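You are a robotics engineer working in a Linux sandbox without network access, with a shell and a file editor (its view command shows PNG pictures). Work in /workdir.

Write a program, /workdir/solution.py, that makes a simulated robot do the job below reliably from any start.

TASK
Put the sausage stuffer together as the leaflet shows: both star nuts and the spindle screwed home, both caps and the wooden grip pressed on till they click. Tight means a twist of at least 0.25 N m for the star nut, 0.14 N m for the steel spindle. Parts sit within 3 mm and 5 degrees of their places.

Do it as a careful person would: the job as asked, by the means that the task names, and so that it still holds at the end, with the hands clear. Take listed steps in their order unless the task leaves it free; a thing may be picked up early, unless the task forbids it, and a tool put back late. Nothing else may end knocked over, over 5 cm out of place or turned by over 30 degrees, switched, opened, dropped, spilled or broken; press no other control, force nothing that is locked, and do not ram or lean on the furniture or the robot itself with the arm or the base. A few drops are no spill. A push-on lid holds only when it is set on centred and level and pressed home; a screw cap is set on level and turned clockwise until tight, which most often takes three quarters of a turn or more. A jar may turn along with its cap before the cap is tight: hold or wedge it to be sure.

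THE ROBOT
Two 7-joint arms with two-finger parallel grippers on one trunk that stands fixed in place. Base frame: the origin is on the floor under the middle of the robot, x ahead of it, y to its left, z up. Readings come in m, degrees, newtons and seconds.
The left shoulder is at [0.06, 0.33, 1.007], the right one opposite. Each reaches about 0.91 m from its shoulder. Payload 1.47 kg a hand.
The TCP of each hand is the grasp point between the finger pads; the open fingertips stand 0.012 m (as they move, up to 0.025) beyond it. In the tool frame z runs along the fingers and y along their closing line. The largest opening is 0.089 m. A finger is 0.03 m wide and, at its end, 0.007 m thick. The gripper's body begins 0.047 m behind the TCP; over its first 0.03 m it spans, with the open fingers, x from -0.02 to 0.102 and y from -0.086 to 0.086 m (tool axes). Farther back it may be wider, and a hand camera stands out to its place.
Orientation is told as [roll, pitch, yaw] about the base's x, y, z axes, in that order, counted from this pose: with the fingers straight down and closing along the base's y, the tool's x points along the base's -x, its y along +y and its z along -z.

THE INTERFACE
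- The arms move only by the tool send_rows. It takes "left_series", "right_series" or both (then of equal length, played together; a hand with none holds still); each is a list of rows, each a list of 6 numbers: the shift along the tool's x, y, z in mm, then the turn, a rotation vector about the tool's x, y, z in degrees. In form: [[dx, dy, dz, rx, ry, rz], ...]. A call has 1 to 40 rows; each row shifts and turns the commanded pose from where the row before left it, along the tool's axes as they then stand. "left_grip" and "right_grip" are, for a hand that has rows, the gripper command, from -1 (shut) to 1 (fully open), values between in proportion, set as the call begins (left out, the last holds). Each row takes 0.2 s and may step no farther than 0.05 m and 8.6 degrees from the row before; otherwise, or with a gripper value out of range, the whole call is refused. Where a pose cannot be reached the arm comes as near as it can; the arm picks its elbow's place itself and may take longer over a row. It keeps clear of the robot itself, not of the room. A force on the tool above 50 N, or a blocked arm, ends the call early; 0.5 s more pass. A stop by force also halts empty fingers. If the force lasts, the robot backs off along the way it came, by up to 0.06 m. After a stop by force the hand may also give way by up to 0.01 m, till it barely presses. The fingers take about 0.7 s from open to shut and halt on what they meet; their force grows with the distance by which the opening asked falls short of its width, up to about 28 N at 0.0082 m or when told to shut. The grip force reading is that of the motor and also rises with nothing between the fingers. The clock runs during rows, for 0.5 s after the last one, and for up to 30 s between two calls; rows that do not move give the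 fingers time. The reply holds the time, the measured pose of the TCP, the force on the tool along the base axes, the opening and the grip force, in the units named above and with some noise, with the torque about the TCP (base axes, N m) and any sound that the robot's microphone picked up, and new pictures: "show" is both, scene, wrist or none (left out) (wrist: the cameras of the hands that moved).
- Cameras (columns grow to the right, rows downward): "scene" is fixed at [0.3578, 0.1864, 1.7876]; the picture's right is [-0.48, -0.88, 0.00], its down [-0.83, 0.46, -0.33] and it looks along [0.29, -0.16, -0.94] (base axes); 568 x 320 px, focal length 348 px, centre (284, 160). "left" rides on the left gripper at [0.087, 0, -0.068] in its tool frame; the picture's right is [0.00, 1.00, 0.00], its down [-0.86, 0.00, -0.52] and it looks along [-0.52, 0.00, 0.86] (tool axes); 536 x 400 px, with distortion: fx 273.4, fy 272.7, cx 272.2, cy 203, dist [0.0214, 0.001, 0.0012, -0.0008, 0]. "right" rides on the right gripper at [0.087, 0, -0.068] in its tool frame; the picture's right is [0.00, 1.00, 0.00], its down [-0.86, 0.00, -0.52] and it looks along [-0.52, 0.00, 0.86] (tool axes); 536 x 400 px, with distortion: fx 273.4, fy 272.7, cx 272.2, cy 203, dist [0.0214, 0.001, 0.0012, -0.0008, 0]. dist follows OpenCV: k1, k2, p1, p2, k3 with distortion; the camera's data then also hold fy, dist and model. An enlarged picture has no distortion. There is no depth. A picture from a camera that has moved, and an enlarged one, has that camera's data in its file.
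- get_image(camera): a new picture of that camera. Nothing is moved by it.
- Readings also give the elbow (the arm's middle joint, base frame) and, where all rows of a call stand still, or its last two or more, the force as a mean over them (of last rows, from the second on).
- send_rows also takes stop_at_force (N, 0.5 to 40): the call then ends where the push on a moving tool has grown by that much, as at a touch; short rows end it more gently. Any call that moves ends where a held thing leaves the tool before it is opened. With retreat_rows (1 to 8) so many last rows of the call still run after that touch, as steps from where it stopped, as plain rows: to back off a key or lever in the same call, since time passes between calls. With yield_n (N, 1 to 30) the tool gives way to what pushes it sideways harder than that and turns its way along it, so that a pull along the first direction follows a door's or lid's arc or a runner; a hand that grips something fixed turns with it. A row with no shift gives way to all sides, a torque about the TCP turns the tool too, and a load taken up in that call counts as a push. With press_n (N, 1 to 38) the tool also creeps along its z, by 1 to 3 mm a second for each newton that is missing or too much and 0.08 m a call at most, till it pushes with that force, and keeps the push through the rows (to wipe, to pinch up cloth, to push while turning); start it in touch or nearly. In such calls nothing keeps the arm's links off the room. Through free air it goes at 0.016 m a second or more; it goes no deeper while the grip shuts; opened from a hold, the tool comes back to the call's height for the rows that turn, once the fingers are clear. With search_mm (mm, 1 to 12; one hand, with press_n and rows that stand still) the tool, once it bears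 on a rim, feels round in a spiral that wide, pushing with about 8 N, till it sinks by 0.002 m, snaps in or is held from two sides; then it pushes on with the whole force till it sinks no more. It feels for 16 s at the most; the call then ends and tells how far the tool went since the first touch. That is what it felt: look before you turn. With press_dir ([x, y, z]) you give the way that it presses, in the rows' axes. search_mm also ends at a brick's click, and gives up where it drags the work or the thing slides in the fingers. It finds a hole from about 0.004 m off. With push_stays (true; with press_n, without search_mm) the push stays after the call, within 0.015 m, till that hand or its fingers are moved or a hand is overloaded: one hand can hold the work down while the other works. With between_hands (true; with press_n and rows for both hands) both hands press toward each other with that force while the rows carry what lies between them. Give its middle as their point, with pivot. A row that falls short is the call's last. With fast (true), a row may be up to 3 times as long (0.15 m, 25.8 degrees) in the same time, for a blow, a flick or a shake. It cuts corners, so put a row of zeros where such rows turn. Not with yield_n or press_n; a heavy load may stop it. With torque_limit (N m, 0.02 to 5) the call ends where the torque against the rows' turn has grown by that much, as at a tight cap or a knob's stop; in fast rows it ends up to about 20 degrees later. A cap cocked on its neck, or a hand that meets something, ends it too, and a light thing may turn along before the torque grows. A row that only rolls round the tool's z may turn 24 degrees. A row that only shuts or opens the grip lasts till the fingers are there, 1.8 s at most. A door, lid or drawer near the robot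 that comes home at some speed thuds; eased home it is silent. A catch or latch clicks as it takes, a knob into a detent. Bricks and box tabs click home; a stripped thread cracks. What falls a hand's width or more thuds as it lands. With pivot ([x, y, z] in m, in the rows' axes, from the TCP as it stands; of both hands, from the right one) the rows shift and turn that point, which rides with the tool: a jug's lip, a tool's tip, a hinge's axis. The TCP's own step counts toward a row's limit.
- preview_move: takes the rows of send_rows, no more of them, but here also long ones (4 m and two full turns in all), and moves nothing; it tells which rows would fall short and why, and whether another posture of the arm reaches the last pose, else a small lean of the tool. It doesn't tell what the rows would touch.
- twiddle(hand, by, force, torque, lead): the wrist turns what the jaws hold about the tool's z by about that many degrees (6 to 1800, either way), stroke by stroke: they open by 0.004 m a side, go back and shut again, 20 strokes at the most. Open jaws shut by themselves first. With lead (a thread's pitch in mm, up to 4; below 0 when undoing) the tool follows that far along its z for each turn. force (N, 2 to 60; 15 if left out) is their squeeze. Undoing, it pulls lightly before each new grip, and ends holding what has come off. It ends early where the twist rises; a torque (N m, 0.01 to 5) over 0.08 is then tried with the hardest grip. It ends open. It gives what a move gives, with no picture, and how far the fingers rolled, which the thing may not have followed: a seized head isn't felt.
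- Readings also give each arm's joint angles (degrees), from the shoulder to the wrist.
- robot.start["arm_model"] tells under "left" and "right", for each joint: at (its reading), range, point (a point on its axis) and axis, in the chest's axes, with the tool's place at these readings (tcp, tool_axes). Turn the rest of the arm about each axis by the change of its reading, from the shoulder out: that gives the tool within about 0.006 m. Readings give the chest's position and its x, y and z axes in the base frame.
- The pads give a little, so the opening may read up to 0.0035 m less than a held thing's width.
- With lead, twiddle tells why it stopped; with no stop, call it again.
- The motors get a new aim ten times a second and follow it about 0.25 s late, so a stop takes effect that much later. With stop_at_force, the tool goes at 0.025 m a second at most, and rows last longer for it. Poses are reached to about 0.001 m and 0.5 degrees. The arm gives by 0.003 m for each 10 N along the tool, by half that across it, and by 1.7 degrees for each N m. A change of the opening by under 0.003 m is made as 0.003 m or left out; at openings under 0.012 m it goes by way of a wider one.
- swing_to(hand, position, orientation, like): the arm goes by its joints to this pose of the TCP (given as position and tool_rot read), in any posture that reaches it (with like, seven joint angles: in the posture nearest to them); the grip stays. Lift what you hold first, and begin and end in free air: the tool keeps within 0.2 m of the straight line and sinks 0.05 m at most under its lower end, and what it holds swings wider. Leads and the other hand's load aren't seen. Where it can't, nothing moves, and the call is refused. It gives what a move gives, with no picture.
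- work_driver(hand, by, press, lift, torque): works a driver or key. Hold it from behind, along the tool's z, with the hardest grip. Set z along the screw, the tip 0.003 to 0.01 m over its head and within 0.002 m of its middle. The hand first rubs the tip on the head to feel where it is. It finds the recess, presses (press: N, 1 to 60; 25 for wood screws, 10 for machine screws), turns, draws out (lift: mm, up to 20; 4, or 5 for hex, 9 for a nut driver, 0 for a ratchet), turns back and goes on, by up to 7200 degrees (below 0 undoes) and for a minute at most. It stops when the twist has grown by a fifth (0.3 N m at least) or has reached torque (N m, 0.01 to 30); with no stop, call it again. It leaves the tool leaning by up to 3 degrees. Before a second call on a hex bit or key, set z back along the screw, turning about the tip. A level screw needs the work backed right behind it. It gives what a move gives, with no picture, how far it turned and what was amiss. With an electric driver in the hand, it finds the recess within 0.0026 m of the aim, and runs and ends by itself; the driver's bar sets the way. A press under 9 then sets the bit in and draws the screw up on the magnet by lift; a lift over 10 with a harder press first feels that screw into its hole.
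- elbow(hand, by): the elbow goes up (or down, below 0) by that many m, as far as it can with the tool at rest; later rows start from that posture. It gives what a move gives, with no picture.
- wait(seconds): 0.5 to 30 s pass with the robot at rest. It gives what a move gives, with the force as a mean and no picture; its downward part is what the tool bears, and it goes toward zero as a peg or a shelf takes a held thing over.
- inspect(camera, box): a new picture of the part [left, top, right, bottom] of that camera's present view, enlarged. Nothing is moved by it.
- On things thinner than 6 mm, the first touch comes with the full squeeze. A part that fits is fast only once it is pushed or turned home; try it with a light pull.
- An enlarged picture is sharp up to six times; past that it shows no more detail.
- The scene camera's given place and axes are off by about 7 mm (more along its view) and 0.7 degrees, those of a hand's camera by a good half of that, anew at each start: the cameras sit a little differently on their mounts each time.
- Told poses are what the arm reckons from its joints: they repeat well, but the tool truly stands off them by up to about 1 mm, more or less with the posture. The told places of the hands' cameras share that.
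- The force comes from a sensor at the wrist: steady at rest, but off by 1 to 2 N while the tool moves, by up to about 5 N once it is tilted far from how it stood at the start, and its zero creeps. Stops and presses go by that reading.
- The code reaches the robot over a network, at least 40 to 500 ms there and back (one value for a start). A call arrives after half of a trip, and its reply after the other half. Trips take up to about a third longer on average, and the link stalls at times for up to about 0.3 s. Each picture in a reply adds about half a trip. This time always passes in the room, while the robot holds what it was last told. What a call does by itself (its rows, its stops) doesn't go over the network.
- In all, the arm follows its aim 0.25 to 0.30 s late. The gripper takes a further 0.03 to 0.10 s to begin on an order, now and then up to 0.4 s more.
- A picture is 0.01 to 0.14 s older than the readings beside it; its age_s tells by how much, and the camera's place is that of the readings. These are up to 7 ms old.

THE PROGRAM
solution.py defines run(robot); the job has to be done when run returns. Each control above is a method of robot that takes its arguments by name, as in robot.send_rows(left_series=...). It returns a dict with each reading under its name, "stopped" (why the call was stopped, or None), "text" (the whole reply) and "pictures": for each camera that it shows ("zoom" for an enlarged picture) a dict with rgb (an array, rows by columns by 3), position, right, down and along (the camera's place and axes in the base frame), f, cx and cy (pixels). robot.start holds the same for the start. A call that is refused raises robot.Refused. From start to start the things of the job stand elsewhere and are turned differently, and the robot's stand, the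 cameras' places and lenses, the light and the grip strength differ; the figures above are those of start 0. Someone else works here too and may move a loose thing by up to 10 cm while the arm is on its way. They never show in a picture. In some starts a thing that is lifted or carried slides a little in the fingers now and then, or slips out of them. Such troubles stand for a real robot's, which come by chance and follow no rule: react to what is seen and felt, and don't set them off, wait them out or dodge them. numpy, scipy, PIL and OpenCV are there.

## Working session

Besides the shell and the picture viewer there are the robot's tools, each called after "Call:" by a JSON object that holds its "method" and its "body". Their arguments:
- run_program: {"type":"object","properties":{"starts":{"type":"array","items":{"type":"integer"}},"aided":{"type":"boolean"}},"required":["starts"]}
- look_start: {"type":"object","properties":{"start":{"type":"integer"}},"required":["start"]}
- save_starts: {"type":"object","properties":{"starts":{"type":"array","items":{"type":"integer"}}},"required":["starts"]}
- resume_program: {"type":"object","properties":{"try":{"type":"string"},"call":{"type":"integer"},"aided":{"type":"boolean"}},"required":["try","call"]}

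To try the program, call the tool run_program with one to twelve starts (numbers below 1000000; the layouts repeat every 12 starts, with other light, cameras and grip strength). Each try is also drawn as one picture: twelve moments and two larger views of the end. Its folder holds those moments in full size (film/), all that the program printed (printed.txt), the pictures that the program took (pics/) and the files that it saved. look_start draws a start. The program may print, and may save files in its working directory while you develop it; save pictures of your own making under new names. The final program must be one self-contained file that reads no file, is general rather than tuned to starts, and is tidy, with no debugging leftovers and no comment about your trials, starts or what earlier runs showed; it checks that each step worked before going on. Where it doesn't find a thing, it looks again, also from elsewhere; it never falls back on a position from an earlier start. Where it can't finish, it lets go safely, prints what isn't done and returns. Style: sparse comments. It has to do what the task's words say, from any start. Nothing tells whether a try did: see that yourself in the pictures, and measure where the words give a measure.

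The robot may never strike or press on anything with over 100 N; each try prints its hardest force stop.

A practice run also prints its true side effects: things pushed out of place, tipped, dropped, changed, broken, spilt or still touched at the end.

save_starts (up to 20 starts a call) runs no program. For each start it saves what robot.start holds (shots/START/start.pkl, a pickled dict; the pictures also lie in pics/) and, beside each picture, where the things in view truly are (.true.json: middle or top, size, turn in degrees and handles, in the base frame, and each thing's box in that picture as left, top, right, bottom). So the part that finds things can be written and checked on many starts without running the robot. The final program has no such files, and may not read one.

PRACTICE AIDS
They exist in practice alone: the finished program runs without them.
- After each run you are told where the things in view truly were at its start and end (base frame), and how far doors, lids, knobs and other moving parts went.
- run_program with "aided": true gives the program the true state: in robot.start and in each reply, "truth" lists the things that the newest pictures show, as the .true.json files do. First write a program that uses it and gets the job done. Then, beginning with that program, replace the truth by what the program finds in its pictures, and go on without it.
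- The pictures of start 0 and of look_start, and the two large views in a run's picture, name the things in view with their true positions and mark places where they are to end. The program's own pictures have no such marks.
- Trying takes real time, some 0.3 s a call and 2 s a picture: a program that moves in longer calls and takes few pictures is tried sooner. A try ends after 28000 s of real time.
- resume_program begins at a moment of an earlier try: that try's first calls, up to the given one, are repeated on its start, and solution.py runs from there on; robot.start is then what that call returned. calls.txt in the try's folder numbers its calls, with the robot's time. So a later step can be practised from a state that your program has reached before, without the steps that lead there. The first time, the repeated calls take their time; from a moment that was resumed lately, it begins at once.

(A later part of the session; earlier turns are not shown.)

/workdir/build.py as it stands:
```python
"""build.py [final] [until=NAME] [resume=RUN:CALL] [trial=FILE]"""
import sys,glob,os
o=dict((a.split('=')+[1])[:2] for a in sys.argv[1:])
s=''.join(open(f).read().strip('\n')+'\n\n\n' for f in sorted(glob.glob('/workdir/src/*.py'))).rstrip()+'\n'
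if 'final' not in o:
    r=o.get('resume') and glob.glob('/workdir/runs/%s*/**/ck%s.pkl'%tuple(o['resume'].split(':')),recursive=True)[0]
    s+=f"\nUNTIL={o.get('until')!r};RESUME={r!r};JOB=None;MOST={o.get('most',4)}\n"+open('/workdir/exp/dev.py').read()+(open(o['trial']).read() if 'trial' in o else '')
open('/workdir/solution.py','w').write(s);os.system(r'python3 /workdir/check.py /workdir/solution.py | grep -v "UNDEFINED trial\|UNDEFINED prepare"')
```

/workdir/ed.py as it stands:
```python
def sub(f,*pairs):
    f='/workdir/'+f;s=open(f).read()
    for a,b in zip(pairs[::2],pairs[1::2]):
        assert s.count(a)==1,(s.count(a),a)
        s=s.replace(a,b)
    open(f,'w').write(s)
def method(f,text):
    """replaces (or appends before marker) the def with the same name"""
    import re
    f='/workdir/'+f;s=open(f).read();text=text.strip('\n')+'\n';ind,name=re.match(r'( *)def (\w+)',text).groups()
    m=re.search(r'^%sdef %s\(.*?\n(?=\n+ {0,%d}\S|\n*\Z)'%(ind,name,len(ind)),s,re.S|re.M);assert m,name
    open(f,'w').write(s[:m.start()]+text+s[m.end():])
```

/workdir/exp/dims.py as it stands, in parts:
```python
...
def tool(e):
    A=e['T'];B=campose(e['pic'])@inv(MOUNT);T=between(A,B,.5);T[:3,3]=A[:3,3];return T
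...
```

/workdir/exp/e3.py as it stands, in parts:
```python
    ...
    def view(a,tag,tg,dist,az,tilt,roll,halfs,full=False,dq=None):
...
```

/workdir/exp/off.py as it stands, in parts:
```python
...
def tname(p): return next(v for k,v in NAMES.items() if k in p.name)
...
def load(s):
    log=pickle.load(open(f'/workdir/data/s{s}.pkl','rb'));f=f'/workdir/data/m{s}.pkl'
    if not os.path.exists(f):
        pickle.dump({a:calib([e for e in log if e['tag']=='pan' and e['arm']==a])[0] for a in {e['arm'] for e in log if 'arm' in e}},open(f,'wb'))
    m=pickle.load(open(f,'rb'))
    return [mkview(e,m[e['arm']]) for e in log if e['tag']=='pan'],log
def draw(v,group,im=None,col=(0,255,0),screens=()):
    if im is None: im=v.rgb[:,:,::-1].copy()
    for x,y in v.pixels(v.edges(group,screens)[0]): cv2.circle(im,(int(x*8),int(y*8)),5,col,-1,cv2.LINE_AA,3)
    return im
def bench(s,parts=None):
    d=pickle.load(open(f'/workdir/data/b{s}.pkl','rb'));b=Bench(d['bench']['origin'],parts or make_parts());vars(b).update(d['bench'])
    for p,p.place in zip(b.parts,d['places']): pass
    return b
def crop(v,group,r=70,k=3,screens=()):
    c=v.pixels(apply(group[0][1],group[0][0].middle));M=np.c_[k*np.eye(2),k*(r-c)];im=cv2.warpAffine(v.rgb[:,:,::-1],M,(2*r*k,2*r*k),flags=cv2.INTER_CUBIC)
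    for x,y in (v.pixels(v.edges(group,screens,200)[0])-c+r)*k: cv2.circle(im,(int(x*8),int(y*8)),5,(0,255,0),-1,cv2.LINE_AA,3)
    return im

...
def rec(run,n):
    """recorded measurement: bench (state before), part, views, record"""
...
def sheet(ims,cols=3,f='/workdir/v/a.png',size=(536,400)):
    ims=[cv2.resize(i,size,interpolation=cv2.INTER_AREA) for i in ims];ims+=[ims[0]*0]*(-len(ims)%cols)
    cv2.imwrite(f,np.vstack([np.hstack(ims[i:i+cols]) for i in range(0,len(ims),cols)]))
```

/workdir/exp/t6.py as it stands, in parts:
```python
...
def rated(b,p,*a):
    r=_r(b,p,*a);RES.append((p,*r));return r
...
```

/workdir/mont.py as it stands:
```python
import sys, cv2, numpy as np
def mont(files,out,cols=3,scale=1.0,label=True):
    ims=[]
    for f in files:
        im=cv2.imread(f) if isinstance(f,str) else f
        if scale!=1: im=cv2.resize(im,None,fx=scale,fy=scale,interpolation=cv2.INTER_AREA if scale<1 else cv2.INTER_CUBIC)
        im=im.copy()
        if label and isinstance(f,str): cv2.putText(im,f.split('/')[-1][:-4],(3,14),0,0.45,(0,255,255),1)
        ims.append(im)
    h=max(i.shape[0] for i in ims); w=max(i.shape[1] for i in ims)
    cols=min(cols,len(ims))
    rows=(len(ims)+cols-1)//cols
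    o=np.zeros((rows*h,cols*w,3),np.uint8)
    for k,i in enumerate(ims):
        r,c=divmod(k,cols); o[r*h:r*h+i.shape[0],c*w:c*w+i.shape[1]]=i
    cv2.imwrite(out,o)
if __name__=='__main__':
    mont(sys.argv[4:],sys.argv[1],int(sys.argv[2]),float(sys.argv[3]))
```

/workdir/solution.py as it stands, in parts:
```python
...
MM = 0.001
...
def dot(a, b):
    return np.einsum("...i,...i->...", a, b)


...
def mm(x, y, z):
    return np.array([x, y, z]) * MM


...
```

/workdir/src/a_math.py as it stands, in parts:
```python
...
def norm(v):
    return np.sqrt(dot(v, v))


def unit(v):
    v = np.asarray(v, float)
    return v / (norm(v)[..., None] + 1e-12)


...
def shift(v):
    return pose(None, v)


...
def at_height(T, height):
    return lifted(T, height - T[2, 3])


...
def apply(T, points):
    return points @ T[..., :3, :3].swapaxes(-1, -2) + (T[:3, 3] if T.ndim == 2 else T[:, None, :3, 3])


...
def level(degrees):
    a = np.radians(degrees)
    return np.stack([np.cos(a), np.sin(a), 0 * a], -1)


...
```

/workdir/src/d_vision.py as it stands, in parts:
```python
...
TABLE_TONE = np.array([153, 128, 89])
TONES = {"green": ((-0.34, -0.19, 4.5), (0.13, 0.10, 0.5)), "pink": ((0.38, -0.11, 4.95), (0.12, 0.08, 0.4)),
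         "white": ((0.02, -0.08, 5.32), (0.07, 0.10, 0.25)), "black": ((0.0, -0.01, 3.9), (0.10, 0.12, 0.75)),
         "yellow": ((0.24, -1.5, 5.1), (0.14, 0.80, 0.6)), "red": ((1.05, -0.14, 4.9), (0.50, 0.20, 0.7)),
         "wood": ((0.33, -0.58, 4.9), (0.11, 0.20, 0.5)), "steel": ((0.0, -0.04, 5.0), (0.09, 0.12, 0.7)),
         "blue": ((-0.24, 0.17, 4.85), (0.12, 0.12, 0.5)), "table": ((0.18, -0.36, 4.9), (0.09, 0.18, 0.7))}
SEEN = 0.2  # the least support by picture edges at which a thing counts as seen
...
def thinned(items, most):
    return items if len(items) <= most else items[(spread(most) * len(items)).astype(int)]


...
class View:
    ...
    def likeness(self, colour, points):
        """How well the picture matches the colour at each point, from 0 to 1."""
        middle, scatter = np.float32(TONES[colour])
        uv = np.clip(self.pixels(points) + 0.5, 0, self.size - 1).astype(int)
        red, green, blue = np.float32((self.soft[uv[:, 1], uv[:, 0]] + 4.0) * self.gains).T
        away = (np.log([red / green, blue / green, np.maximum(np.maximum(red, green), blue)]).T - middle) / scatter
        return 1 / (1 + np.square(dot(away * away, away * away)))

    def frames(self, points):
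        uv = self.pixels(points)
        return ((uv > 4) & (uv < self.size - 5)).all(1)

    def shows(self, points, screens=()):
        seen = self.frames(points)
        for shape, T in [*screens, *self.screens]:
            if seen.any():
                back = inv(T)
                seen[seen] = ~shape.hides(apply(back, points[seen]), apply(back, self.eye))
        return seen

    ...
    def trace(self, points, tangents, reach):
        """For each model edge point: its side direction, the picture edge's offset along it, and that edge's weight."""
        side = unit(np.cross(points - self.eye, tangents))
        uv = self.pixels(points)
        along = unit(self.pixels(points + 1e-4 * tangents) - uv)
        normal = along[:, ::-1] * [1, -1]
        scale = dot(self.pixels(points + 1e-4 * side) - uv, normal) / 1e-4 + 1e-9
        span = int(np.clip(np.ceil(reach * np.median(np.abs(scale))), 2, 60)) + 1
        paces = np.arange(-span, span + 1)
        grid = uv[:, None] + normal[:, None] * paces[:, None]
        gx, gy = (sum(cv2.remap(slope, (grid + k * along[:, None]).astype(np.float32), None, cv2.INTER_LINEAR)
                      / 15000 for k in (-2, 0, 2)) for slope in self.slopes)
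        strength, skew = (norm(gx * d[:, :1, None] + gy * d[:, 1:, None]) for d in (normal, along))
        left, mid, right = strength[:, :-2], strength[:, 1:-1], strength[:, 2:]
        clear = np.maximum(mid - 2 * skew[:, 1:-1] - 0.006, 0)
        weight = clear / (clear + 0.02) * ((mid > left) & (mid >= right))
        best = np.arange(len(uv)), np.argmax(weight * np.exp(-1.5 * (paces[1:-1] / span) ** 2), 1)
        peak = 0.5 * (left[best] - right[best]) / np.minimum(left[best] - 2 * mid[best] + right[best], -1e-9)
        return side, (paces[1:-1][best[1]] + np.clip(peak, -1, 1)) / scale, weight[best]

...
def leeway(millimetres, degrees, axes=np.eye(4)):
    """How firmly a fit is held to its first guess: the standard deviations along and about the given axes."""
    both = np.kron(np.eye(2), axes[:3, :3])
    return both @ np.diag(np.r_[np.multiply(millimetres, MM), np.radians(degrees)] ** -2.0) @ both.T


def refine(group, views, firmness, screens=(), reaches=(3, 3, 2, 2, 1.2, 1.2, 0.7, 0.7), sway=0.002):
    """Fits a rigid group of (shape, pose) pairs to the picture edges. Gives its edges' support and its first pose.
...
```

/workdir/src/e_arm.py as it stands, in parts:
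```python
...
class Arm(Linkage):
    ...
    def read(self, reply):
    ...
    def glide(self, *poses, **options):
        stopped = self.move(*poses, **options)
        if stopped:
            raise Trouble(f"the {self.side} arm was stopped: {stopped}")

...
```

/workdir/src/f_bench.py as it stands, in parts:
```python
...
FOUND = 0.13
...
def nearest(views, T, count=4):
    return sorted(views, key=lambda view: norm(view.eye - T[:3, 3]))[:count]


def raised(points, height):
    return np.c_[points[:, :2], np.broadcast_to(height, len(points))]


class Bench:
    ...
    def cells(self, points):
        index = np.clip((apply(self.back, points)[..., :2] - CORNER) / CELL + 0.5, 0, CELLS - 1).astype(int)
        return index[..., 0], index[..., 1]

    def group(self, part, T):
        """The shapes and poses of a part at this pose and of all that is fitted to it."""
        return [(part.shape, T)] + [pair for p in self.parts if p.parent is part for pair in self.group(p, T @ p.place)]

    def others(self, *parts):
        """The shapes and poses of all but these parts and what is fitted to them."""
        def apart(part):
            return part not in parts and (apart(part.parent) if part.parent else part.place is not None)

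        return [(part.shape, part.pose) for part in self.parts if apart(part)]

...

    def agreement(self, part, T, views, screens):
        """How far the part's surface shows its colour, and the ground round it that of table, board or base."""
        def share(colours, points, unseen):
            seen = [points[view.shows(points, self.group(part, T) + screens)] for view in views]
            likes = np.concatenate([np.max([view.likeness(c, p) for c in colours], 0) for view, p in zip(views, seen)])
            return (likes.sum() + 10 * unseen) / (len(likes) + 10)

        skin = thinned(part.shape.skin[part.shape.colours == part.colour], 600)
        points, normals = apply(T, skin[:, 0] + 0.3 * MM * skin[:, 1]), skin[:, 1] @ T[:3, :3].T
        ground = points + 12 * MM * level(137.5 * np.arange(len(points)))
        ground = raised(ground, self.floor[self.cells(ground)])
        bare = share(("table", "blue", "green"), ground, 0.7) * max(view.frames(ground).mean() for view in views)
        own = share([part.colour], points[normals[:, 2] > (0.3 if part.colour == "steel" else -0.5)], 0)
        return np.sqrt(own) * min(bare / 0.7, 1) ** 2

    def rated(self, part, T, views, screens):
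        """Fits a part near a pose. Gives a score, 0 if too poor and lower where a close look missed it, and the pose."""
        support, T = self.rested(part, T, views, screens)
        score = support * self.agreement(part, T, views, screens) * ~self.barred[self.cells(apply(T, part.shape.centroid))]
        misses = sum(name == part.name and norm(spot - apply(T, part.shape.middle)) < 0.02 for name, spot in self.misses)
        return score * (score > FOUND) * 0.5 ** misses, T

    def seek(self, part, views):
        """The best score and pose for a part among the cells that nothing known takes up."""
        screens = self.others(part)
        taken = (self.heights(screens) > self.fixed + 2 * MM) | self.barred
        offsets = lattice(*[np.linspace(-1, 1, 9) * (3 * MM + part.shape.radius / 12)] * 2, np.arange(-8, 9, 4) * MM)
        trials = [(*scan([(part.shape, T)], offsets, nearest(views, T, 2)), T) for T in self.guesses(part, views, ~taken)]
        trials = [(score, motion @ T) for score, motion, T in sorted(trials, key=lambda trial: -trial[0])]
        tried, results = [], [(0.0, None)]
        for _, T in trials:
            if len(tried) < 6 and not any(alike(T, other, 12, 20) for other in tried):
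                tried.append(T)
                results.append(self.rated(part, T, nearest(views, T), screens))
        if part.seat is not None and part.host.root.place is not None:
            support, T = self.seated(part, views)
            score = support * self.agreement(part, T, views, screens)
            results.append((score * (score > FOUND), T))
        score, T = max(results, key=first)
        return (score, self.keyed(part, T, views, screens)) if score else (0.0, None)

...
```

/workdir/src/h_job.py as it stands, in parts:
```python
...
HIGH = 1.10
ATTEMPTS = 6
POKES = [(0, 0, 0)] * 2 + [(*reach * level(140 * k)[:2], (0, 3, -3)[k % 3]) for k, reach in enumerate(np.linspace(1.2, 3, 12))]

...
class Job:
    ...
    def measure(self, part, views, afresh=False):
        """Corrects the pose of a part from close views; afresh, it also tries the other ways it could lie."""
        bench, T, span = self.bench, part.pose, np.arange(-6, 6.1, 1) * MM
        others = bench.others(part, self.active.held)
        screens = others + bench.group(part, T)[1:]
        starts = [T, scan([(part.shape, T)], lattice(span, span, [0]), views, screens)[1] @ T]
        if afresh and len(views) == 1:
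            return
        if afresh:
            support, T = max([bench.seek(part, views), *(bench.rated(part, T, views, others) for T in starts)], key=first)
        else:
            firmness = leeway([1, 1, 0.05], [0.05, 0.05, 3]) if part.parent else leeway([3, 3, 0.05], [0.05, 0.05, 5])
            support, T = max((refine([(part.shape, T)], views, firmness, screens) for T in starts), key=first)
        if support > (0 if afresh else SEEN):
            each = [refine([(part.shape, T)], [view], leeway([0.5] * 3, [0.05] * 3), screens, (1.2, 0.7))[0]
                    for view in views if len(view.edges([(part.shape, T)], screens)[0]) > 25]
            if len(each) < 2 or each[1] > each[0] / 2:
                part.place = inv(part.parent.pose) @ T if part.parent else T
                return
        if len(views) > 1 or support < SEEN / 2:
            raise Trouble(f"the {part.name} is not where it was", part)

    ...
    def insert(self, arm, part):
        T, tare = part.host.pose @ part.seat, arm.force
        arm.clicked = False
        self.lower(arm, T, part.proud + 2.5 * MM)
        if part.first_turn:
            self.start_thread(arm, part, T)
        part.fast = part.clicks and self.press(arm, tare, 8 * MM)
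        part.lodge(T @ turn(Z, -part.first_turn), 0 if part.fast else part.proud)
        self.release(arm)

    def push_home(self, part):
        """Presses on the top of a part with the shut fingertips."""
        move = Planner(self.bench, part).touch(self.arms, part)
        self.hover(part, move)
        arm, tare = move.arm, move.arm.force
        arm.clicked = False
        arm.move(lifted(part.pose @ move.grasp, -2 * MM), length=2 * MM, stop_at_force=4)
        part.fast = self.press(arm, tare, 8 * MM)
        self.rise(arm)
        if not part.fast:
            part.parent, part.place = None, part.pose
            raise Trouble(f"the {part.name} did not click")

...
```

```bash
cd /workdir && export OMP_NUM_THREADS=1 OPENBLAS_NUM_THREADS=1 && python3 - <<'EOF'
from ed import *
sub('src/d_vision.py','"green": ((-0.34, -0.19, 4.5), (0.13, 0.10, 0.5)), "pink": ((0.38, -0.11, 4.95), (0.12, 0.08, 0.4))','"green": ((-0.32, -0.18, 4.5), (0.13, 0.10, 0.5)), "pink": ((0.31, -0.11, 4.8), (0.12, 0.08, 0.5))',
 '"blue": ((-0.24, 0.17, 4.85), (0.12, 0.12, 0.5))','"blue": ((-0.24, 0.17, 4.7), (0.12, 0.12, 0.7))','"white": ((0.02, -0.08, 5.32), (0.07, 0.10, 0.25))','"white": ((0.02, -0.08, 5.3), (0.07, 0.10, 0.3))')
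EOF
cat > exp/ex.py <<'EOF'
exec(open('/workdir/exp/off.py').read());cv2.setNumThreads(1)
import collections
R=collections.defaultdict(list)
for f in sorted(glob.glob(f'runs/{sys.argv[1]}*/r*_see.pkl')):
    d=pickle.load(open(f,'rb'))
    if len(d['views'])<2 or norm(d['views'][0][1][:3,3]-d['views'][1][1][:3,3])<.08: continue
    b,p,vs,d=rec(0,f)
    if d['held'] or p.parent: continue
    b.misses=[];t=time.time()
    s,T=b.rated(p,p.pose,vs,b.others(p));s2,T2=b.seek(p,vs);R[p.name].append(max(s,s2));T=T2 if s2>s else T
    c=apply(T,p.shape.middle);us=[u for u in d['truth'] if u['name']==tname(p)];e=min(((c-u['centre'])*1e3 for u in us),key=norm)
    if max(s,s2)<.2 or norm(e)>2.5 or not s2: print(f[-24:],p.name,round(s,2),round(s2,2),'agree',round(b.agreement(p,T,vs,b.others(p)),2),e,f'{time.time()-t:.0f}s',flush=True)
for k,v in R.items(): print(k,len(v),np.sort(v)[:4],np.median(v).round(2))
EOF
(python3 exp/ex.py 027 > o1.txt 2>&1 &) ; python3 exp/t6.py 0 2 3 4 5 7 8 11 > o2.txt 2>&1; cat o2.txt o1.txt
```

```text
0 bias [0.  0.5 0. ] leaflet True 32s  base .50; cani .48/.37; nozz .45; vent .48/.21; pist .55; tube .46; tube .45; cros .41; star .48; star .43; spin .26/.18 <<[-3.6  2.2 -0.3] tilt 82/82 yaw -110>>; hand .47; red  .30/.18 <<[ 0.2  0.8 -0. ] tilt 90/86 yaw 168>>; wood .28;
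2 bias [-0.2 -0.9  0. ] leaflet True 27s  base .43; cani .45/.36; nozz .40/.17; vent .24/.15; pist .43; tube .35; tube .31; cros .36; star .35; star .34; spin .22/.20 <<[ 3.  -1.5 -0.1] tilt 83/82 yaw -60>>; hand .44; red  .31/.20; wood .18;
3 bias [ 0.1  1.  -0.1] leaflet False 29s  base .47; cani .46/.35; nozz .49/.33; vent .36 <<[-0.9  1.6  0. ] tilt 0/0 yaw 21>>; pist .53; tube .48/.48 <<[-153.6  402.2  -64. ] tilt 90/0 yaw 103>>; tube .40/.25 <<[-0.9  1.1  0. ] tilt 0/0 yaw 86>>; cros .37; star .30; star .29; spin .42/.26; hand .48; red  .28 <<[-1.5  0.6 -3.5] tilt 80/86 yaw 64>>; wood .22;
4 bias [-0.6 -0.2 -0. ] leaflet True 37s  base .48; cani .45/.35; nozz .43/.17; vent .25/.16; pist .48; tube .43/.23; tube .41/.23; cros .41; star .40; star .40; spin .28/.21 <<[2.  3.2 0.4] tilt 76/76 yaw -139>>; hand .40; red  .38; wood .20/.14;
5 bias [ 0.9  0.4 -0.1] leaflet True 46s  base .54; cani .44/.35; nozz .47/.19 <<[ 1.1  0.3 -0.3] tilt 8/17 yaw 33>>; vent .29/.23; pist .52; tube .38/.22; tube .37/.22; cros .39; star .41; star .37; spin .26/.13 <<[ 2.9  0.2 -0.2] tilt 82/82 yaw -113>>; hand .43; red  .41/.18; wood .19;
7 bias [-0.2 -0.5 -0. ] leaflet True 39s  base .48; cani .47/.34; nozz .33/.20; vent .32/.21; pist .53; tube .38/.24; tube .37/.24; cros .42; star .44; star .37; spin .27/.17 <<[ 0.1  1.7 -0.1] tilt 83/82 yaw -54>>; hand .40; red  .25 <<[ 0.2 -0.8 -0. ] tilt 90/86 yaw 170>>; wood .20;
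8 bias [-0.  -0.5 -0. ] leaflet True 38s  base .36; cani .42/.32; nozz .33/.26; vent .19/.13; pist .47; tube .25; tube .24/.14; cros .27; star .29; star .28 <<[3.  0.  0.1] tilt 0/0 yaw -179>>; spin .27/.27 <<[  3.2  -5.4 -10.8] tilt 79/82 yaw -75>>; hand .51; red  .32 <<[ 3.5 -0.6 -0. ] tilt 0/0 yaw -22>>; wood .20/.18 <<[-2.  -0.2 -0. ] tilt 0/0 yaw 11>>;
11 bias [-0.6 -0.  -0. ] leaflet False 38s  base .48; cani .45/.35; nozz .41/.23; vent .31; pist .55; tube .48/.16; tube .46/.16; cros .48; star .41; star .40; spin .29/.19 <<[-2.8 -0.1 -0.3] tilt 82/82 yaw -55>>; hand .44; red  .46; wood .27;
27_start132/r096_see.pkl spindle 0.18 0.18 agree 0.67 [-0.13 -0.92 -0.13] 3s
27_start132/r116_see.pkl red cap 0.32 0.33 agree 0.51 [ 3.53 -0.03 -0.5 ] 1s
27_start133/r037_see.pkl vent cap 0.18 0.18 agree 0.27 [ 0.19  0.02 -0.05] 0s
27_start133/r047_see.pkl vent cap 0.18 0.18 agree 0.27 [-0.25 -0.39 -0.01] 0s
27_start134/r113_see.pkl spindle 0.0 0.13 agree 0.68 [ 1.03  1.77 -0.16] 2s
27_start138/r079_see.pkl tube 0.0 0.14 agree 0.57 [-236.37   23.22  -64.01] 4s
27_start138/r082_see.pkl tube 0.14 0.15 agree 0.57 [-236.54  -99.36  -64.  ] 4s
27_start143/r110_see.pkl spindle 0.18 0.18 agree 0.7 [ 0.38 -1.44 -0.16] 4s
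27_start143/r117_see.pkl spindle 0.2 0.2 agree 0.72 [ 0.7  -1.95 -0.1 ] 4s
canister 7 [0.37 0.37 0.39 0.39] 0.39
nozzle 7 [0.27 0.34 0.35 0.4 ] 0.4
piston 21 [0.4  0.42 0.43 0.44] 0.52
vent cap 10 [0.18 0.18 0.25 0.27] 0.31
tube 14 [0.14 0.15 0.29 0.45] 0.5
crossbar 6 [0.5  0.57 0.57 0.57] 0.57
star nut 14 [0.34 0.34 0.36 0.37] 0.43
spindle 10 [0.13 0.18 0.18 0.2 ] 0.21
handwheel 3 [0.31 0.41 0.41] 0.41
red cap 5 [0.26 0.33 0.36 0.43] 0.36
wooden grip 3 [0.28 0.31 0.31] 0.31
```

```bash
cd /workdir && export OMP_NUM_THREADS=1 OPENBLAS_NUM_THREADS=1 && cat > exp/q1.py <<'EOF'
exec(open('/workdir/exp/off.py').read());cv2.setNumThreads(1)
ims=[]
for run,n in (('027_start138',79),('027_start134',113),('027_start133',37)):
    b,p,vs,d=rec(run,n);b.misses=[]
    s,T=b.seek(p,vs)
    ims+=[draw(v,[(p.shape,T)]) for v in vs[1:]]
vs,log=load(3);b=bench(3);p=b.parts[5]
for v in nearest(vs,p.pose,3): ims.append(crop(v,[(p.shape,p.pose)],r=200,k=2))
sheet(ims,3)
EOF
python3 exp/q1.py; grep -n "" runs/027_start138/out.txt | sed -n 105,150p | cut -c1-220
```

```text
105:  see base r65 0.70 [1.8 2.1 0.3] err [ 1.5  0.6 -0.5] tilt 0.0/0 yaw 9.4/9
106:  see base r66 0.63 [ 0.2  0.2 -0.1] err [ 1.6  0.8 -0.6] tilt 0.0/0 yaw 9.4/9
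107:  hold r67 0.71 w16.8 [-0.1 -0.   1.2] [-0.1 -0.3 -0.3] err [0.6 1.2 2.4] tilt 0.5/0 yaw 69.9/-28
108:== ck 384 insert tube [1398s]
109: lower calls 384 2 off [0.6 0.5 2.4]
110: over tube r68 views 1 sup 0.66 dz 1.2 err [ 0.7  0.6 -0.1] tilt 0.1/0 yaw 69.5/-28
111:== ck 390 fit tube [1417s]
112:  see tube r69 0.55 [0. 0. 0.] err [ 1.7  0.6 -0. ] tilt 0.1/0 yaw -4.7/-90
113:  see tube r70 0.57 [-0.6 -0.6  0.1] err [1.1 0.1 0.1] tilt 0.1/0 yaw -10.7/-90
114: pick tube left cost 2.0 tilt 30 call 396
115:  see tube r71 0.76 [-1.9 -1.1 -0.1] err [-0.6 -1.  -0. ] tilt 0.0/0 yaw -16.0/-90
116:  see tube r72 0.73 [0.  0.1 0. ] err [-0.6 -0.9  0. ] tilt 0.1/0 yaw -19.6/-90
117:  hold r73 0.72 w18.2 [ 1.  -0.   0.1] [0.1 0.1 0.2] err [-0.1 -1.2 -0.3] tilt 0.2/0 yaw -20.0/-90
118:  see base r74 0.54 [-2.2 -2.4  0.1] err [-0.6 -1.5 -0.5] tilt 0.0/0 yaw 9.4/9
119:  see base r75 0.55 [0.  0.1 0. ] err [-0.6 -1.4 -0.5] tilt 0.0/0 yaw 9.4/9
120:  hold r76 0.69 w18.2 [ 0.5  0.  -0.2] [-0.   0.2 -0.2] err [-0.3 -0.8  1. ] tilt 0.2/0 yaw -20.2/-90
121:== ck 421 insert tube [1460s]
122: lower calls 421 27 off [ 0.2  1.2 23.4]
123:TROUBLE the tube did not go in lower:1530 < insert:1566 < fit:1645
124:== ck 448 trouble [1515s]
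125: let_go 450 2 
126:mount right [-4.1 -0.7 -4.3] [ 1.8 -5.4 -0.1] 0.91
127:mount left [-2.1 -2.7  4.1] [ 3.6 -3.1  1.7] 0.81
128:survey r77 missing [] off [('tube', 'err [-233.6  -29.6  -64. ] tilt 90.0/0 yaw 180.0/-90')]
129:== ck 490 fit tube [1607s]
130:  see tube r78 0.30 [0. 0. 0.] err [-233.6  -29.6  -64. ] tilt 90.0/0 yaw 180.0/-90
131:  see tube r79 0.22 [0. 0. 0.] err [-233.6  -29.6  -64. ] tilt 90.0/0 yaw 180.0/-90
132:TROUBLE the tube is not where it was measure:1384 < approach:1362 < examine:1369 < fit:1641
133:== ck 497 trouble [1633s]
134: let_go 497 1 
135:mount right [-4.1 -0.7 -4.3] [ 1.8 -5.4 -0.1] 0.93
136:mount left [-2.1 -2.7  4.1] [ 3.6 -3.1  1.7] 0.82
137:survey r80 missing [] off [('tube', 'err [-233.7  -92.2  -64. ] tilt 90.0/0 yaw -0.5/-96')]
138:== ck 535 fit tube [1716s]
139:  see tube r81 0.29 [0. 0. 0.] err [-233.7  -92.2  -64. ] tilt 90.0/0 yaw -0.5/-96
140:  see tube r82 0.25 [-2.9  1.7  0. ] err [-236.5  -90.5  -64. ] tilt 90.0/0 yaw -0.1/-96
141: pick tube left cost 5.4 tilt 0 call 542
142:  see tube r83 0.25 [0. 0. 0.] err [-236.5  -90.5  -64. ] tilt 90.0/0 yaw -0.1/-96
143:  see tube r84 0.20 [-4.5  8.4 -0.8] err [-241.   -82.2  -68.3] tilt 93.1/0 yaw -104.0/-96
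144: SHORT 553 (0.006354906048195008, 0.5448567062473125) [ 113.3  -63.7 -151.6   61.6  -32.4   59.5   53.6] clock: 1279.8
145:left_position: [0.4922, -0.2145, 0.7448]
146:left_tool_rot: [0.4, 3.2, 89.9]
147:left_force: [0.8, 2.2, 7.4]
148:left_torque: [0.08, -0.09, 0.02]
149:left_gripper_width: 0.0281
150:left_grasp_force: 0.6
```

View /workdir/v/a.png

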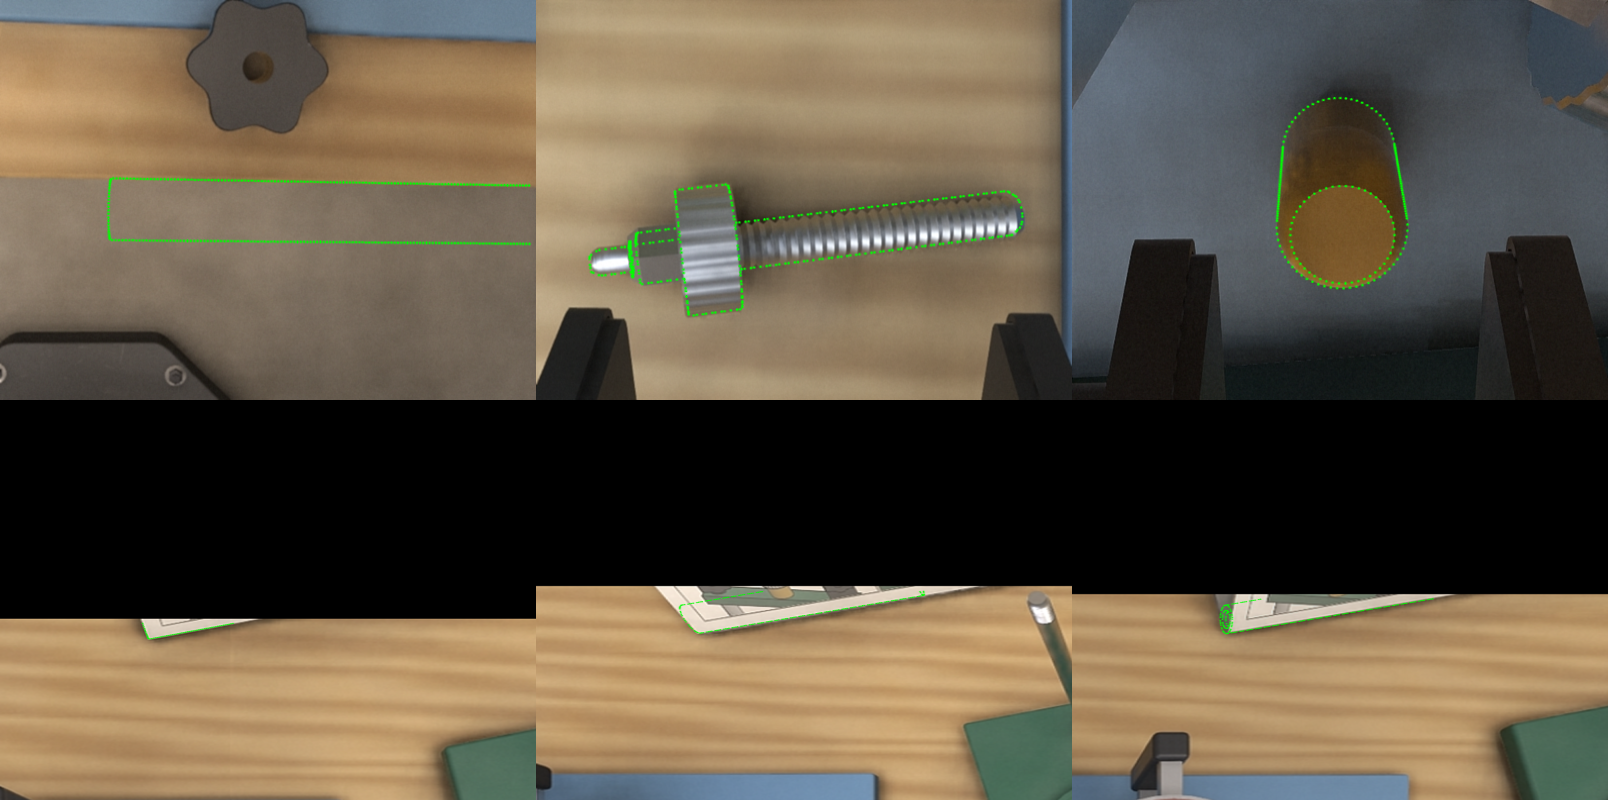

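```bash
cd /workdir && export OMP_NUM_THREADS=1 OPENBLAS_NUM_THREADS=1 && cat > exp/sup.py <<'EOF'
exec(open('/workdir/exp/off.py').read());cv2.setNumThreads(1)
import collections
R=collections.defaultdict(list)
for f in sorted(glob.glob(f'runs/{sys.argv[1]}*/r*_see.pkl')):
    d=pickle.load(open(f,'rb'))
    if len(d['views'])<2: continue
    b,p,vs,d=rec(0,f)
    if p.parent: continue
    T=d['after']['places'][d['part']][1];sc=b.others(p,d['held'])+b.group(p,T)[1:]
    fm=leeway([3, 3, 0.05], [0.05, 0.05, 5])
    s,T=refine([(p.shape,T)],vs,fm,sc);s2,_=refine([(p.shape,shift(mm(17,22,0))@T)],vs,fm,sc)
    c=apply(T,p.shape.middle);us=[u for u in d['truth'] if u['name']==tname(p)];e=min(((c-u['centre'])*1e3 for u in us),key=norm)
    if norm(e)<6: R[p.name].append((s,s2,norm(e[:2])))
for k,v in R.items(): v=np.array(v);print(k,len(v),'sup',np.percentile(v[:,0],[0,20,50]),'false',np.percentile(v[:,1],[50,100]),'err',v[:,2].mean().round(2))
EOF
python3 exp/sup.py 027 > o1.txt 2>&1 &
sleep 5; python3 - <<'EOF'
from ed import *
sub('src/d_vision.py','''        gx, gy = (sum(cv2.remap(slope, (grid + k * along[:, None]).astype(np.float32), None, cv2.INTER_LINEAR)
                      / 15000 for k in (-2, 0, 2)) for slope in self.slopes)''','''        stride = (along * np.maximum(np.abs(scale) * MM, 2)[:, None])[:, None]
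        gx, gy = (sum(cv2.remap(slope, np.float32(grid + k * stride), None, cv2.INTER_LINEAR) / 15000 for k in (-1, 0, 1))
                  for slope in self.slopes)''')
EOF
python3 exp/sup.py 027 > o2.txt 2>&1; wait; cat o1.txt; echo; cat o2.txt
```

```text
canister 14 sup [0.4  0.41 0.42] false [0.06 0.08] err 1.01
base 35 sup [0.44 0.49 0.57] false [0.09 0.29] err 1.07
nozzle 14 sup [0.49 0.55 0.62] false [0.06 0.35] err 0.59
piston 40 sup [0.45 0.53 0.6 ] false [0.03 0.05] err 0.63
vent cap 15 sup [0.43 0.59 0.65] false [0.01 0.14] err 0.65
tube 24 sup [0.38 0.62 0.69] false [0.05 0.17] err 0.64
crossbar 11 sup [0.55 0.63 0.7 ] false [0.05 0.31] err 0.54
star nut 28 sup [0.26 0.53 0.59] false [0.02 0.07] err 0.47
spindle 20 sup [0.26 0.28 0.34] false [0.05 0.1 ] err 1.21
handwheel 6 sup [0.48 0.5  0.56] false [0.05 0.06] err 0.56
red cap 9 sup [0.49 0.57 0.63] false [0.02 0.08] err 1.12
wooden grip 6 sup [0.56 0.59 0.61] false [0.01 0.08] err 0.39

canister 14 sup [0.4  0.41 0.42] false [0.05 0.08] err 1.02
base 35 sup [0.44 0.5  0.57] false [0.09 0.29] err 1.07
nozzle 14 sup [0.49 0.56 0.62] false [0.06 0.35] err 0.59
piston 40 sup [0.46 0.54 0.6 ] false [0.03 0.08] err 0.62
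vent cap 15 sup [0.43 0.58 0.61] false [0.   0.19] err 0.64
tube 24 sup [0.38 0.63 0.69] false [0.06 0.18] err 0.64
crossbar 11 sup [0.55 0.63 0.7 ] false [0.04 0.3 ] err 0.54
star nut 28 sup [0.26 0.51 0.58] false [0.01 0.05] err 0.46
spindle 20 sup [0.29 0.31 0.39] false [0.06 0.11] err 1.24
handwheel 6 sup [0.47 0.5  0.55] false [0.05 0.05] err 0.56
red cap 9 sup [0.49 0.54 0.59] false [0.02 0.08] err 1.11
wooden grip 6 sup [0.55 0.59 0.61] false [0.01 0.07] err 0.38
```

```bash
cd /workdir && export OMP_NUM_THREADS=1 OPENBLAS_NUM_THREADS=1 && (python3 exp/ex.py 027 > o1.txt 2>&1 &) ; python3 exp/t6.py 026_start121 026_start126 026_start129 026_start130 026_start131 027_start132 027_start133 027_start134 027_start135 027_start138 027_start143 > o2.txt 2>&1; cat o2.txt o1.txt
```

```text
026_start121 bias [-0.6  1.3 -0.1] leaflet True 48s  base .44; cani .39/.26; nozz .43/.21; vent .23; pist .48; tube .31/.18; tube .30/.18; cros .35; star .39; star .35; spin .25; hand .46; red  .31; wood .21;
026_start126 bias [ 0.8 -0.9 -0. ] leaflet True 48s  base .50/.25; cani .45/.32; nozz .38/.15; vent .44/.21; pist .42 <<[ 1.3 -0.9 -0.3] tilt 0/0 yaw -5>>; tube .47/.21; tube .42/.21; cros .37; star .40; star .40; spin .30/.17; hand .49; red  .39; wood .26;
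026_start129 bias [-0.3  0.2 -0. ] leaflet True 48s  base .50; cani .44/.31; nozz .51/.13; vent .32; pist .47; tube .49/.14; tube .46/.14; cros .47; star .40; star .38; spin .29/.19 <<[ 1.2 -0.7 -3.3] tilt 81/82 yaw -144>>; hand .47; red  .44; wood .44/.15;
026_start130 bias [ 1.   0.7 -0.1] leaflet True 49s  base .43; cani .47/.39; nozz .44/.20; vent .27; pist .52; tube .45/.14; tube .42/.14; cros .36; star .39; star .36; spin .24/.14 <<[ 3.5 -0.5  0.3] tilt 76/76 yaw -113>>; hand .41; red  .39; wood .26;
026_start131 bias [ 0.4  0.1 -0.1] leaflet True 48s  base .53; cani .44/.32; nozz .42/.19; vent .33; pist .53; tube .52/.15; tube .51/.15; cros .41; star .43; star .42; spin .27/.22; hand .41; red  .46; wood .23;
027_start132 bias [-0.1 -0.2 -0. ] leaflet True 45s  base .49; cani .42/.29; nozz .35; vent .45/.16 <<[ 0.   0.7 -0. ] tilt 0/0 yaw -128>>; pist .49; tube .50/.17; tube .51/.17; cros .40; star .39; star .37; spin .30/.24 <<[ 2.  -1.1 -0.1] tilt 82/82 yaw -70>>; hand .40; red  .29 <<[ 0.5  0.6 -0.1] tilt 90/86 yaw 168>>; wood .23;
027_start133 bias [-0.2  0.1 -0. ] leaflet True 45s  base .54; cani .45/.33; nozz .42; vent .26; pist .53; tube .46; tube .47; cros .43; star .46; star .42; spin .29 <<[ 1.6  0.  -0.2] tilt 82/82 yaw -147>>; hand .46; red  .48; wood .27;
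027_start134 bias [1.5 0.6 0. ] leaflet True 46s  base .38; cani .41/.29; nozz .47; vent .31; pist .44; tube .39/.15; tube .35/.18 <<[1.8 1.4 1.9] tilt 1/0 yaw 71>>; cros .35; star .38; star .37; spin .27/.17 <<[ 3.7 -0.5 -0.1] tilt 83/82 yaw -67>>; hand .47; red  .38; wood .23;
027_start135 bias [-0.5 -0.  -0.1] leaflet True 46s  base .57; cani .44/.35; nozz .44/.24; vent .50/.14; pist .52; tube .53/.19; tube .49/.19; cros .42; star .47; star .43; spin .42; hand .48; red  .37; wood .26;
027_start138 bias [1.6 0.4 0. ] leaflet True 47s  base .37; cani .41/.26; nozz .44/.13; vent .40; pist .43; tube .43/.18; tube .37/.18; cros .31; star .36; star .30; spin .31; hand .46 <<[-0.2 -1.2 -0.1] tilt 0/0 yaw 0>>; red  .34; wood .21;
027_start143 bias [ 0.2 -1.2 -0. ] leaflet True 48s  base .52; cani .44/.33; nozz .43/.15; vent .26; pist .53; tube .52; tube .48; cros .45; star .45; star .43; spin .27/.24 <<[ 2.  -1.6 -0.2] tilt 82/82 yaw -81>>; hand .38; red  .48; wood .25;
27_start133/r037_see.pkl vent cap 0.17 0.17 agree 0.27 [ 0.18  0.04 -0.06] 1s
27_start133/r047_see.pkl vent cap 0.17 0.16 agree 0.27 [-0.25 -0.38 -0.01] 0s
27_start134/r107_see.pkl spindle 0.22 0.26 agree 0.72 [ 0.88  2.44 -1.08] 3s
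27_start134/r113_see.pkl spindle 0.0 0.15 agree 0.69 [ 1.61  1.69 -0.17] 2s
27_start138/r079_see.pkl tube 0.0 0.14 agree 0.58 [-236.37   25.99  -64.01] 5s
27_start138/r082_see.pkl tube 0.14 0.15 agree 0.57 [-236.53  -97.51  -64.  ] 5s
canister 7 [0.36 0.37 0.39 0.39] 0.39
nozzle 7 [0.27 0.34 0.35 0.4 ] 0.4
piston 21 [0.4  0.42 0.44 0.44] 0.53
vent cap 10 [0.17 0.17 0.21 0.25] 0.3
tube 14 [0.14 0.15 0.28 0.43] 0.51
crossbar 6 [0.5  0.57 0.57 0.57] 0.57
star nut 14 [0.32 0.33 0.35 0.36] 0.42
spindle 10 [0.15 0.21 0.22 0.22] 0.23
handwheel 3 [0.31 0.41 0.41] 0.41
red cap 5 [0.26 0.32 0.33 0.43] 0.33
wooden grip 3 [0.28 0.31 0.31] 0.31
```

```bash
cd /workdir && export OMP_NUM_THREADS=1 OPENBLAS_NUM_THREADS=1 && python3 - <<'EOF'
from ed import *
method('src/f_bench.py','''
    def agreement(self, part, T, views, screens):
        """How far the part's surface shows its colour, and the ground round it that of table, board or base."""
        def share(colours, points, normals, unseen):
            facing = [points[dot(normals, unit(view.eye - points)) > 0.3] for view in views]
            seen = [p[view.shows(p, self.group(part, T) + screens)] for view, p in zip(views, facing)]
            likes = np.concatenate([np.max([view.likeness(c, p) for c in colours], 0) for view, p in zip(views, seen)])
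            return (likes.sum() + 10 * unseen) / (len(likes) + 10)

        skin = thinned(part.shape.skin[part.shape.colours == part.colour], 600)
        points, normals = apply(T, skin[:, 0] + 0.3 * MM * skin[:, 1]), skin[:, 1] @ T[:3, :3].T
        ground = points + 12 * MM * level(137.5 * np.arange(len(points)))
        ground = raised(ground, self.floor[self.cells(ground)])
        bare = share(("table", "blue", "green"), ground, Z, 0.7) * max(view.frames(ground).mean() for view in views)
        plain = normals[:, 2] > (0.3 if part.colour == "steel" else -0.5)
        return np.sqrt(share([part.colour], points[plain], normals[plain], 0)) * min(bare / 0.7, 1) ** 2
''')
sub('src/f_bench.py','def rated(self, part, T, views, screens):','def rated(self, part, T, views, screens, least=FOUND):',
 'return score * (score > FOUND) * 0.5 ** misses, T','return score * (score > least) * 0.5 ** misses, T',
 'def seek(self, part, views):','def seek(self, part, views, least=FOUND):',
 'self.rated(part, T, nearest(views, T), screens))','self.rated(part, T, nearest(views, T), screens, least))',
 '(score * (score > FOUND), T)','(score * (score > least), T)')
sub('src/h_job.py','''            support, T = max([bench.seek(part, views), *(bench.rated(part, T, views, others) for T in starts)], key=first)
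''','''            fits = [bench.rated(part, T, views, others, 0.7 * FOUND) for T in starts]
            support, T = max([*fits, bench.seek(part, views, 0.7 * FOUND)], key=first)
''')
sub('src/d_vision.py','(0.24, -1.5, 5.1), (0.14, 0.80, 0.6)','(0.24, -1.45, 4.95), (0.14, 0.80, 0.7)')
EOF
(python3 exp/ex.py 027 > o1.txt 2>&1; python3 exp/t6.py 2 4 5 7 8 >> o1.txt 2>&1 ) & python3 exp/t6.py 026_start121 026_start126 026_start130 026_start131 027_start132 027_start134 027_start135 027_start138  > o2.txt 2>&1; wait; cat o2.txt o1.txt | sed 's/<<[^>]*>>/<>/g'
```

```text
026_start121 bias [-0.6  1.3 -0.1] leaflet True 49s  base .46; cani .39/.26; nozz .51/.24; vent .34; pist .49; tube .31/.16; tube .31/.16; cros .43; star .41; star .40; spin .26; hand .51; red  .39; wood .25;
026_start126 bias [ 0.8 -0.9 -0. ] leaflet True 46s  base .52/.26; cani .45/.32; nozz .47/.17; vent .50/.23; pist .44 <>; tube .48/.17; tube .43/.17; cros .45; star .46; star .44; spin .30/.18; hand .54; red  .50; wood .40;
026_start130 bias [ 1.   0.7 -0.1] leaflet True 45s  base .45; cani .47/.39; nozz .57/.24; vent .40/.14; pist .54; tube .46; tube .43; cros .45; star .44; star .41; spin .25/.14 <>; hand .46; red  .45; wood .34;
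026_start131 bias [ 0.4  0.1 -0.1] leaflet True 48s  base .54; cani .44/.32; nozz .52/.22; vent .47; pist .55; tube .53/.14; tube .51/.14; cros .52; star .49; star .48; spin .27/.22; hand .47; red  .58; wood .33;
027_start132 bias [-0.2 -0.2 -0. ] leaflet True 46s  base .51; cani .42/.29; nozz .44; vent .40/.18; pist .50; tube .51/.18; tube .52/.18; cros .51; star .45; star .42; spin .31/.24 <>; hand .46; red  .33 <>; wood .34;
027_start134 bias [1.5 0.6 0. ] leaflet True 47s  base .40; cani .41/.29; nozz .55; vent .47; pist .46; tube .38/.16; tube .35/.19 <>; cros .44; star .42; star .41; spin .28/.17 <>; hand .54; red  .51; wood .33;
027_start135 bias [-0.5 -0.  -0.1] leaflet True 46s  base .59; cani .44/.35; nozz .56/.29; vent .59/.16; pist .55; tube .54/.16; tube .49/.16; cros .54; star .53; star .51; spin .42; hand .57; red  .44; wood .34;
027_start138 bias [1.6 0.4 0. ] leaflet True 52s  base .38; cani .41/.26; nozz .53/.15; vent .48; pist .44; tube .43/.16; tube .37/.16; cros .39; star .39; star .35; spin .32; hand .50 <>; red  .42; wood .33;
27_start134/r107_see.pkl spindle 0.22 0.27 agree 0.73 [ 0.88  2.44 -1.08] 3s
27_start134/r113_see.pkl spindle 0.0 0.15 agree 0.7 [ 1.61  1.69 -0.17] 2s
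27_start138/r079_see.pkl tube 0.0 0.14 agree 0.58 [-236.37   25.99  -64.01] 4s
27_start138/r082_see.pkl tube 0.14 0.15 agree 0.57 [-236.53  -97.51  -64.  ] 4s
canister 7 [0.36 0.37 0.39 0.39] 0.39
nozzle 7 [0.36 0.44 0.49 0.5 ] 0.5
piston 21 [0.41 0.45 0.47 0.48] 0.56
vent cap 10 [0.33 0.34 0.42 0.52] 0.53
tube 14 [0.14 0.15 0.28 0.44] 0.52
crossbar 6 [0.58 0.66 0.67 0.68] 0.68
star nut 14 [0.38 0.42 0.45 0.46] 0.54
spindle 10 [0.15 0.22 0.22 0.23] 0.24
handwheel 3 [0.39 0.51 0.52] 0.51
red cap 5 [0.36 0.42 0.5  0.66] 0.5
wooden grip 3 [0.46 0.48 0.48] 0.48
2 bias [-0.1 -0.9 -0. ] leaflet True 37s  base .45; cani .45/.36; nozz .53/.20; vent .33/.19; pist .44; tube .35; tube .24; cros .45; star .40; star .39; spin .23/.21 <>; hand .47; red  .39/.22; wood .27;
4 bias [-0.6 -0.2 -0. ] leaflet True 40s  base .49; cani .45/.35; nozz .52/.20; vent .35/.20; pist .49; tube .43/.20; tube .43/.20; cros .51; star .48; star .45; spin .27/.22 <>; hand .45; red  .50; wood .28/.15;
5 bias [ 0.9  0.4 -0.1] leaflet True 42s  base .56; cani .44/.35; nozz .53/.21 <>; vent .42/.29; pist .54; tube .39/.19; tube .38/.19; cros .49; star .45; star .42; spin .26/.14 <>; hand .48; red  .50/.20; wood .24;
7 bias [-0.2 -0.5 -0. ] leaflet True 38s  base .50; cani .47/.34; nozz .38/.26; vent .46/.27; pist .54; tube .38/.18; tube .36/.18; cros .52; star .48; star .43; spin .27/.17 <>; hand .45; red  .30 <>; wood .30;
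8 bias [-0.  -0.5 -0. ] leaflet True 41s  base .38; cani .42/.32; nozz .38/.32; vent .29/.16; pist .49; tube .25; tube .21; cros .33; star .32 <>; star .32; spin .26/.26 <>; hand .55; red  .39 <>; wood .21/.19 <>;
```

```bash
cd /workdir && export OMP_NUM_THREADS=1 OPENBLAS_NUM_THREADS=1 && python3 - <<'EOF'
from ed import *
method('src/h_job.py','''
    def press(self, arm, tare):
        """Pushes down, harder and harder and giving way to the sides, till a click is heard. Gives the last push."""
        start, deepest = arm.aim, arm.tool[2, 3] - 8 * MM
        for _ in range(25):
            push = arm.force - tare
            if arm.clicked or push[2] > FIRM or arm.tool[2, 3] < deepest:
                break
            arm.run([shift(mm(*0.4 * push[:2], -2)) @ arm.aim])
        arm.glide(at_height(start, arm.tool[2, 3]), length=5 * MM)
        return push[2]
''')
sub('src/h_job.py','ATTEMPTS = 6\n','FIRM = 28\nATTEMPTS = 6\n',
'''        part.fast = part.clicks and self.press(arm, tare, 8 * MM)
''','''        if part.clicks:
            self.press(arm, tare)
        part.fast = part.clicks and arm.clicked
''','''        part.fast = self.press(arm, tare, 8 * MM)
''','''        part.fast = self.press(arm, tare) > FIRM or arm.clicked
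''','"""Presses on the top of a part with the shut fingertips."""','"""Presses on the top of a part with the shut fingertips. One that bears the full push is home already."""')
EOF
python3 exp/t6.py 027_start135 | cut -c1-80; python3 exp/dry.py 4 7 2>&1 | tail -40; python3 build.py most=5
```

```text
027_start135 bias [-0.5 -0.  -0.1] leaflet True 48s  base .59; cani .44/.35; noz
4 |cani l0.0 t0 in0 |nozz l1.0 t0 in0 |vent l0.0 t0 set0 r3.3 t0 l1.6 t0 in0 l0.0 t0 !!the vent cap did not click |pist l1.7 t0 in0 |tube r1.8 t15 in15 |tube r2.0 t30 in30 |cros r1.2 t10 in10 |star l0.0 t0 in0 l0.3 t0 x10 |star l0.8 t10 in10 l2.3 t30 x19 |spin r4.8 t31 in45 l2.8 t0 x10 |hand l0.0 t0 in0 |red  l1.5 t10 in10 l0.0 t0 !!the red cap did not click |wood l0.7 t15 in15 l0.0 t0 !!the wooden grip did not click || sim 1152s cpu 47s
7 |cani l0.2 t5 in5 |nozz l4.9 t5 in15 |vent l0.0 t0 set0 r1.5 t0 in0 r0.0 t0 !!the vent cap did not click |pist l1.9 t10 in10 |tube r2.0 t30 in30 |tube l2.0 t30 in30 |cros l1.3 t10 in10 |star r1.4 t20 in20 l1.5 t20 x19 |star l0.6 t10 in10 l1.3 t20 x19 |spin r5.5 t8 swing in75 l3.8 t15 x19 |hand l0.2 t10 in10 |red  r5.2 t10 swing in80 l0.2 t15 !!the red cap did not click |wood l1.4 t30 in30 l0.1 t10 !!the wooden grip did not click || sim 1265s cpu 37s
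1886 lines
```

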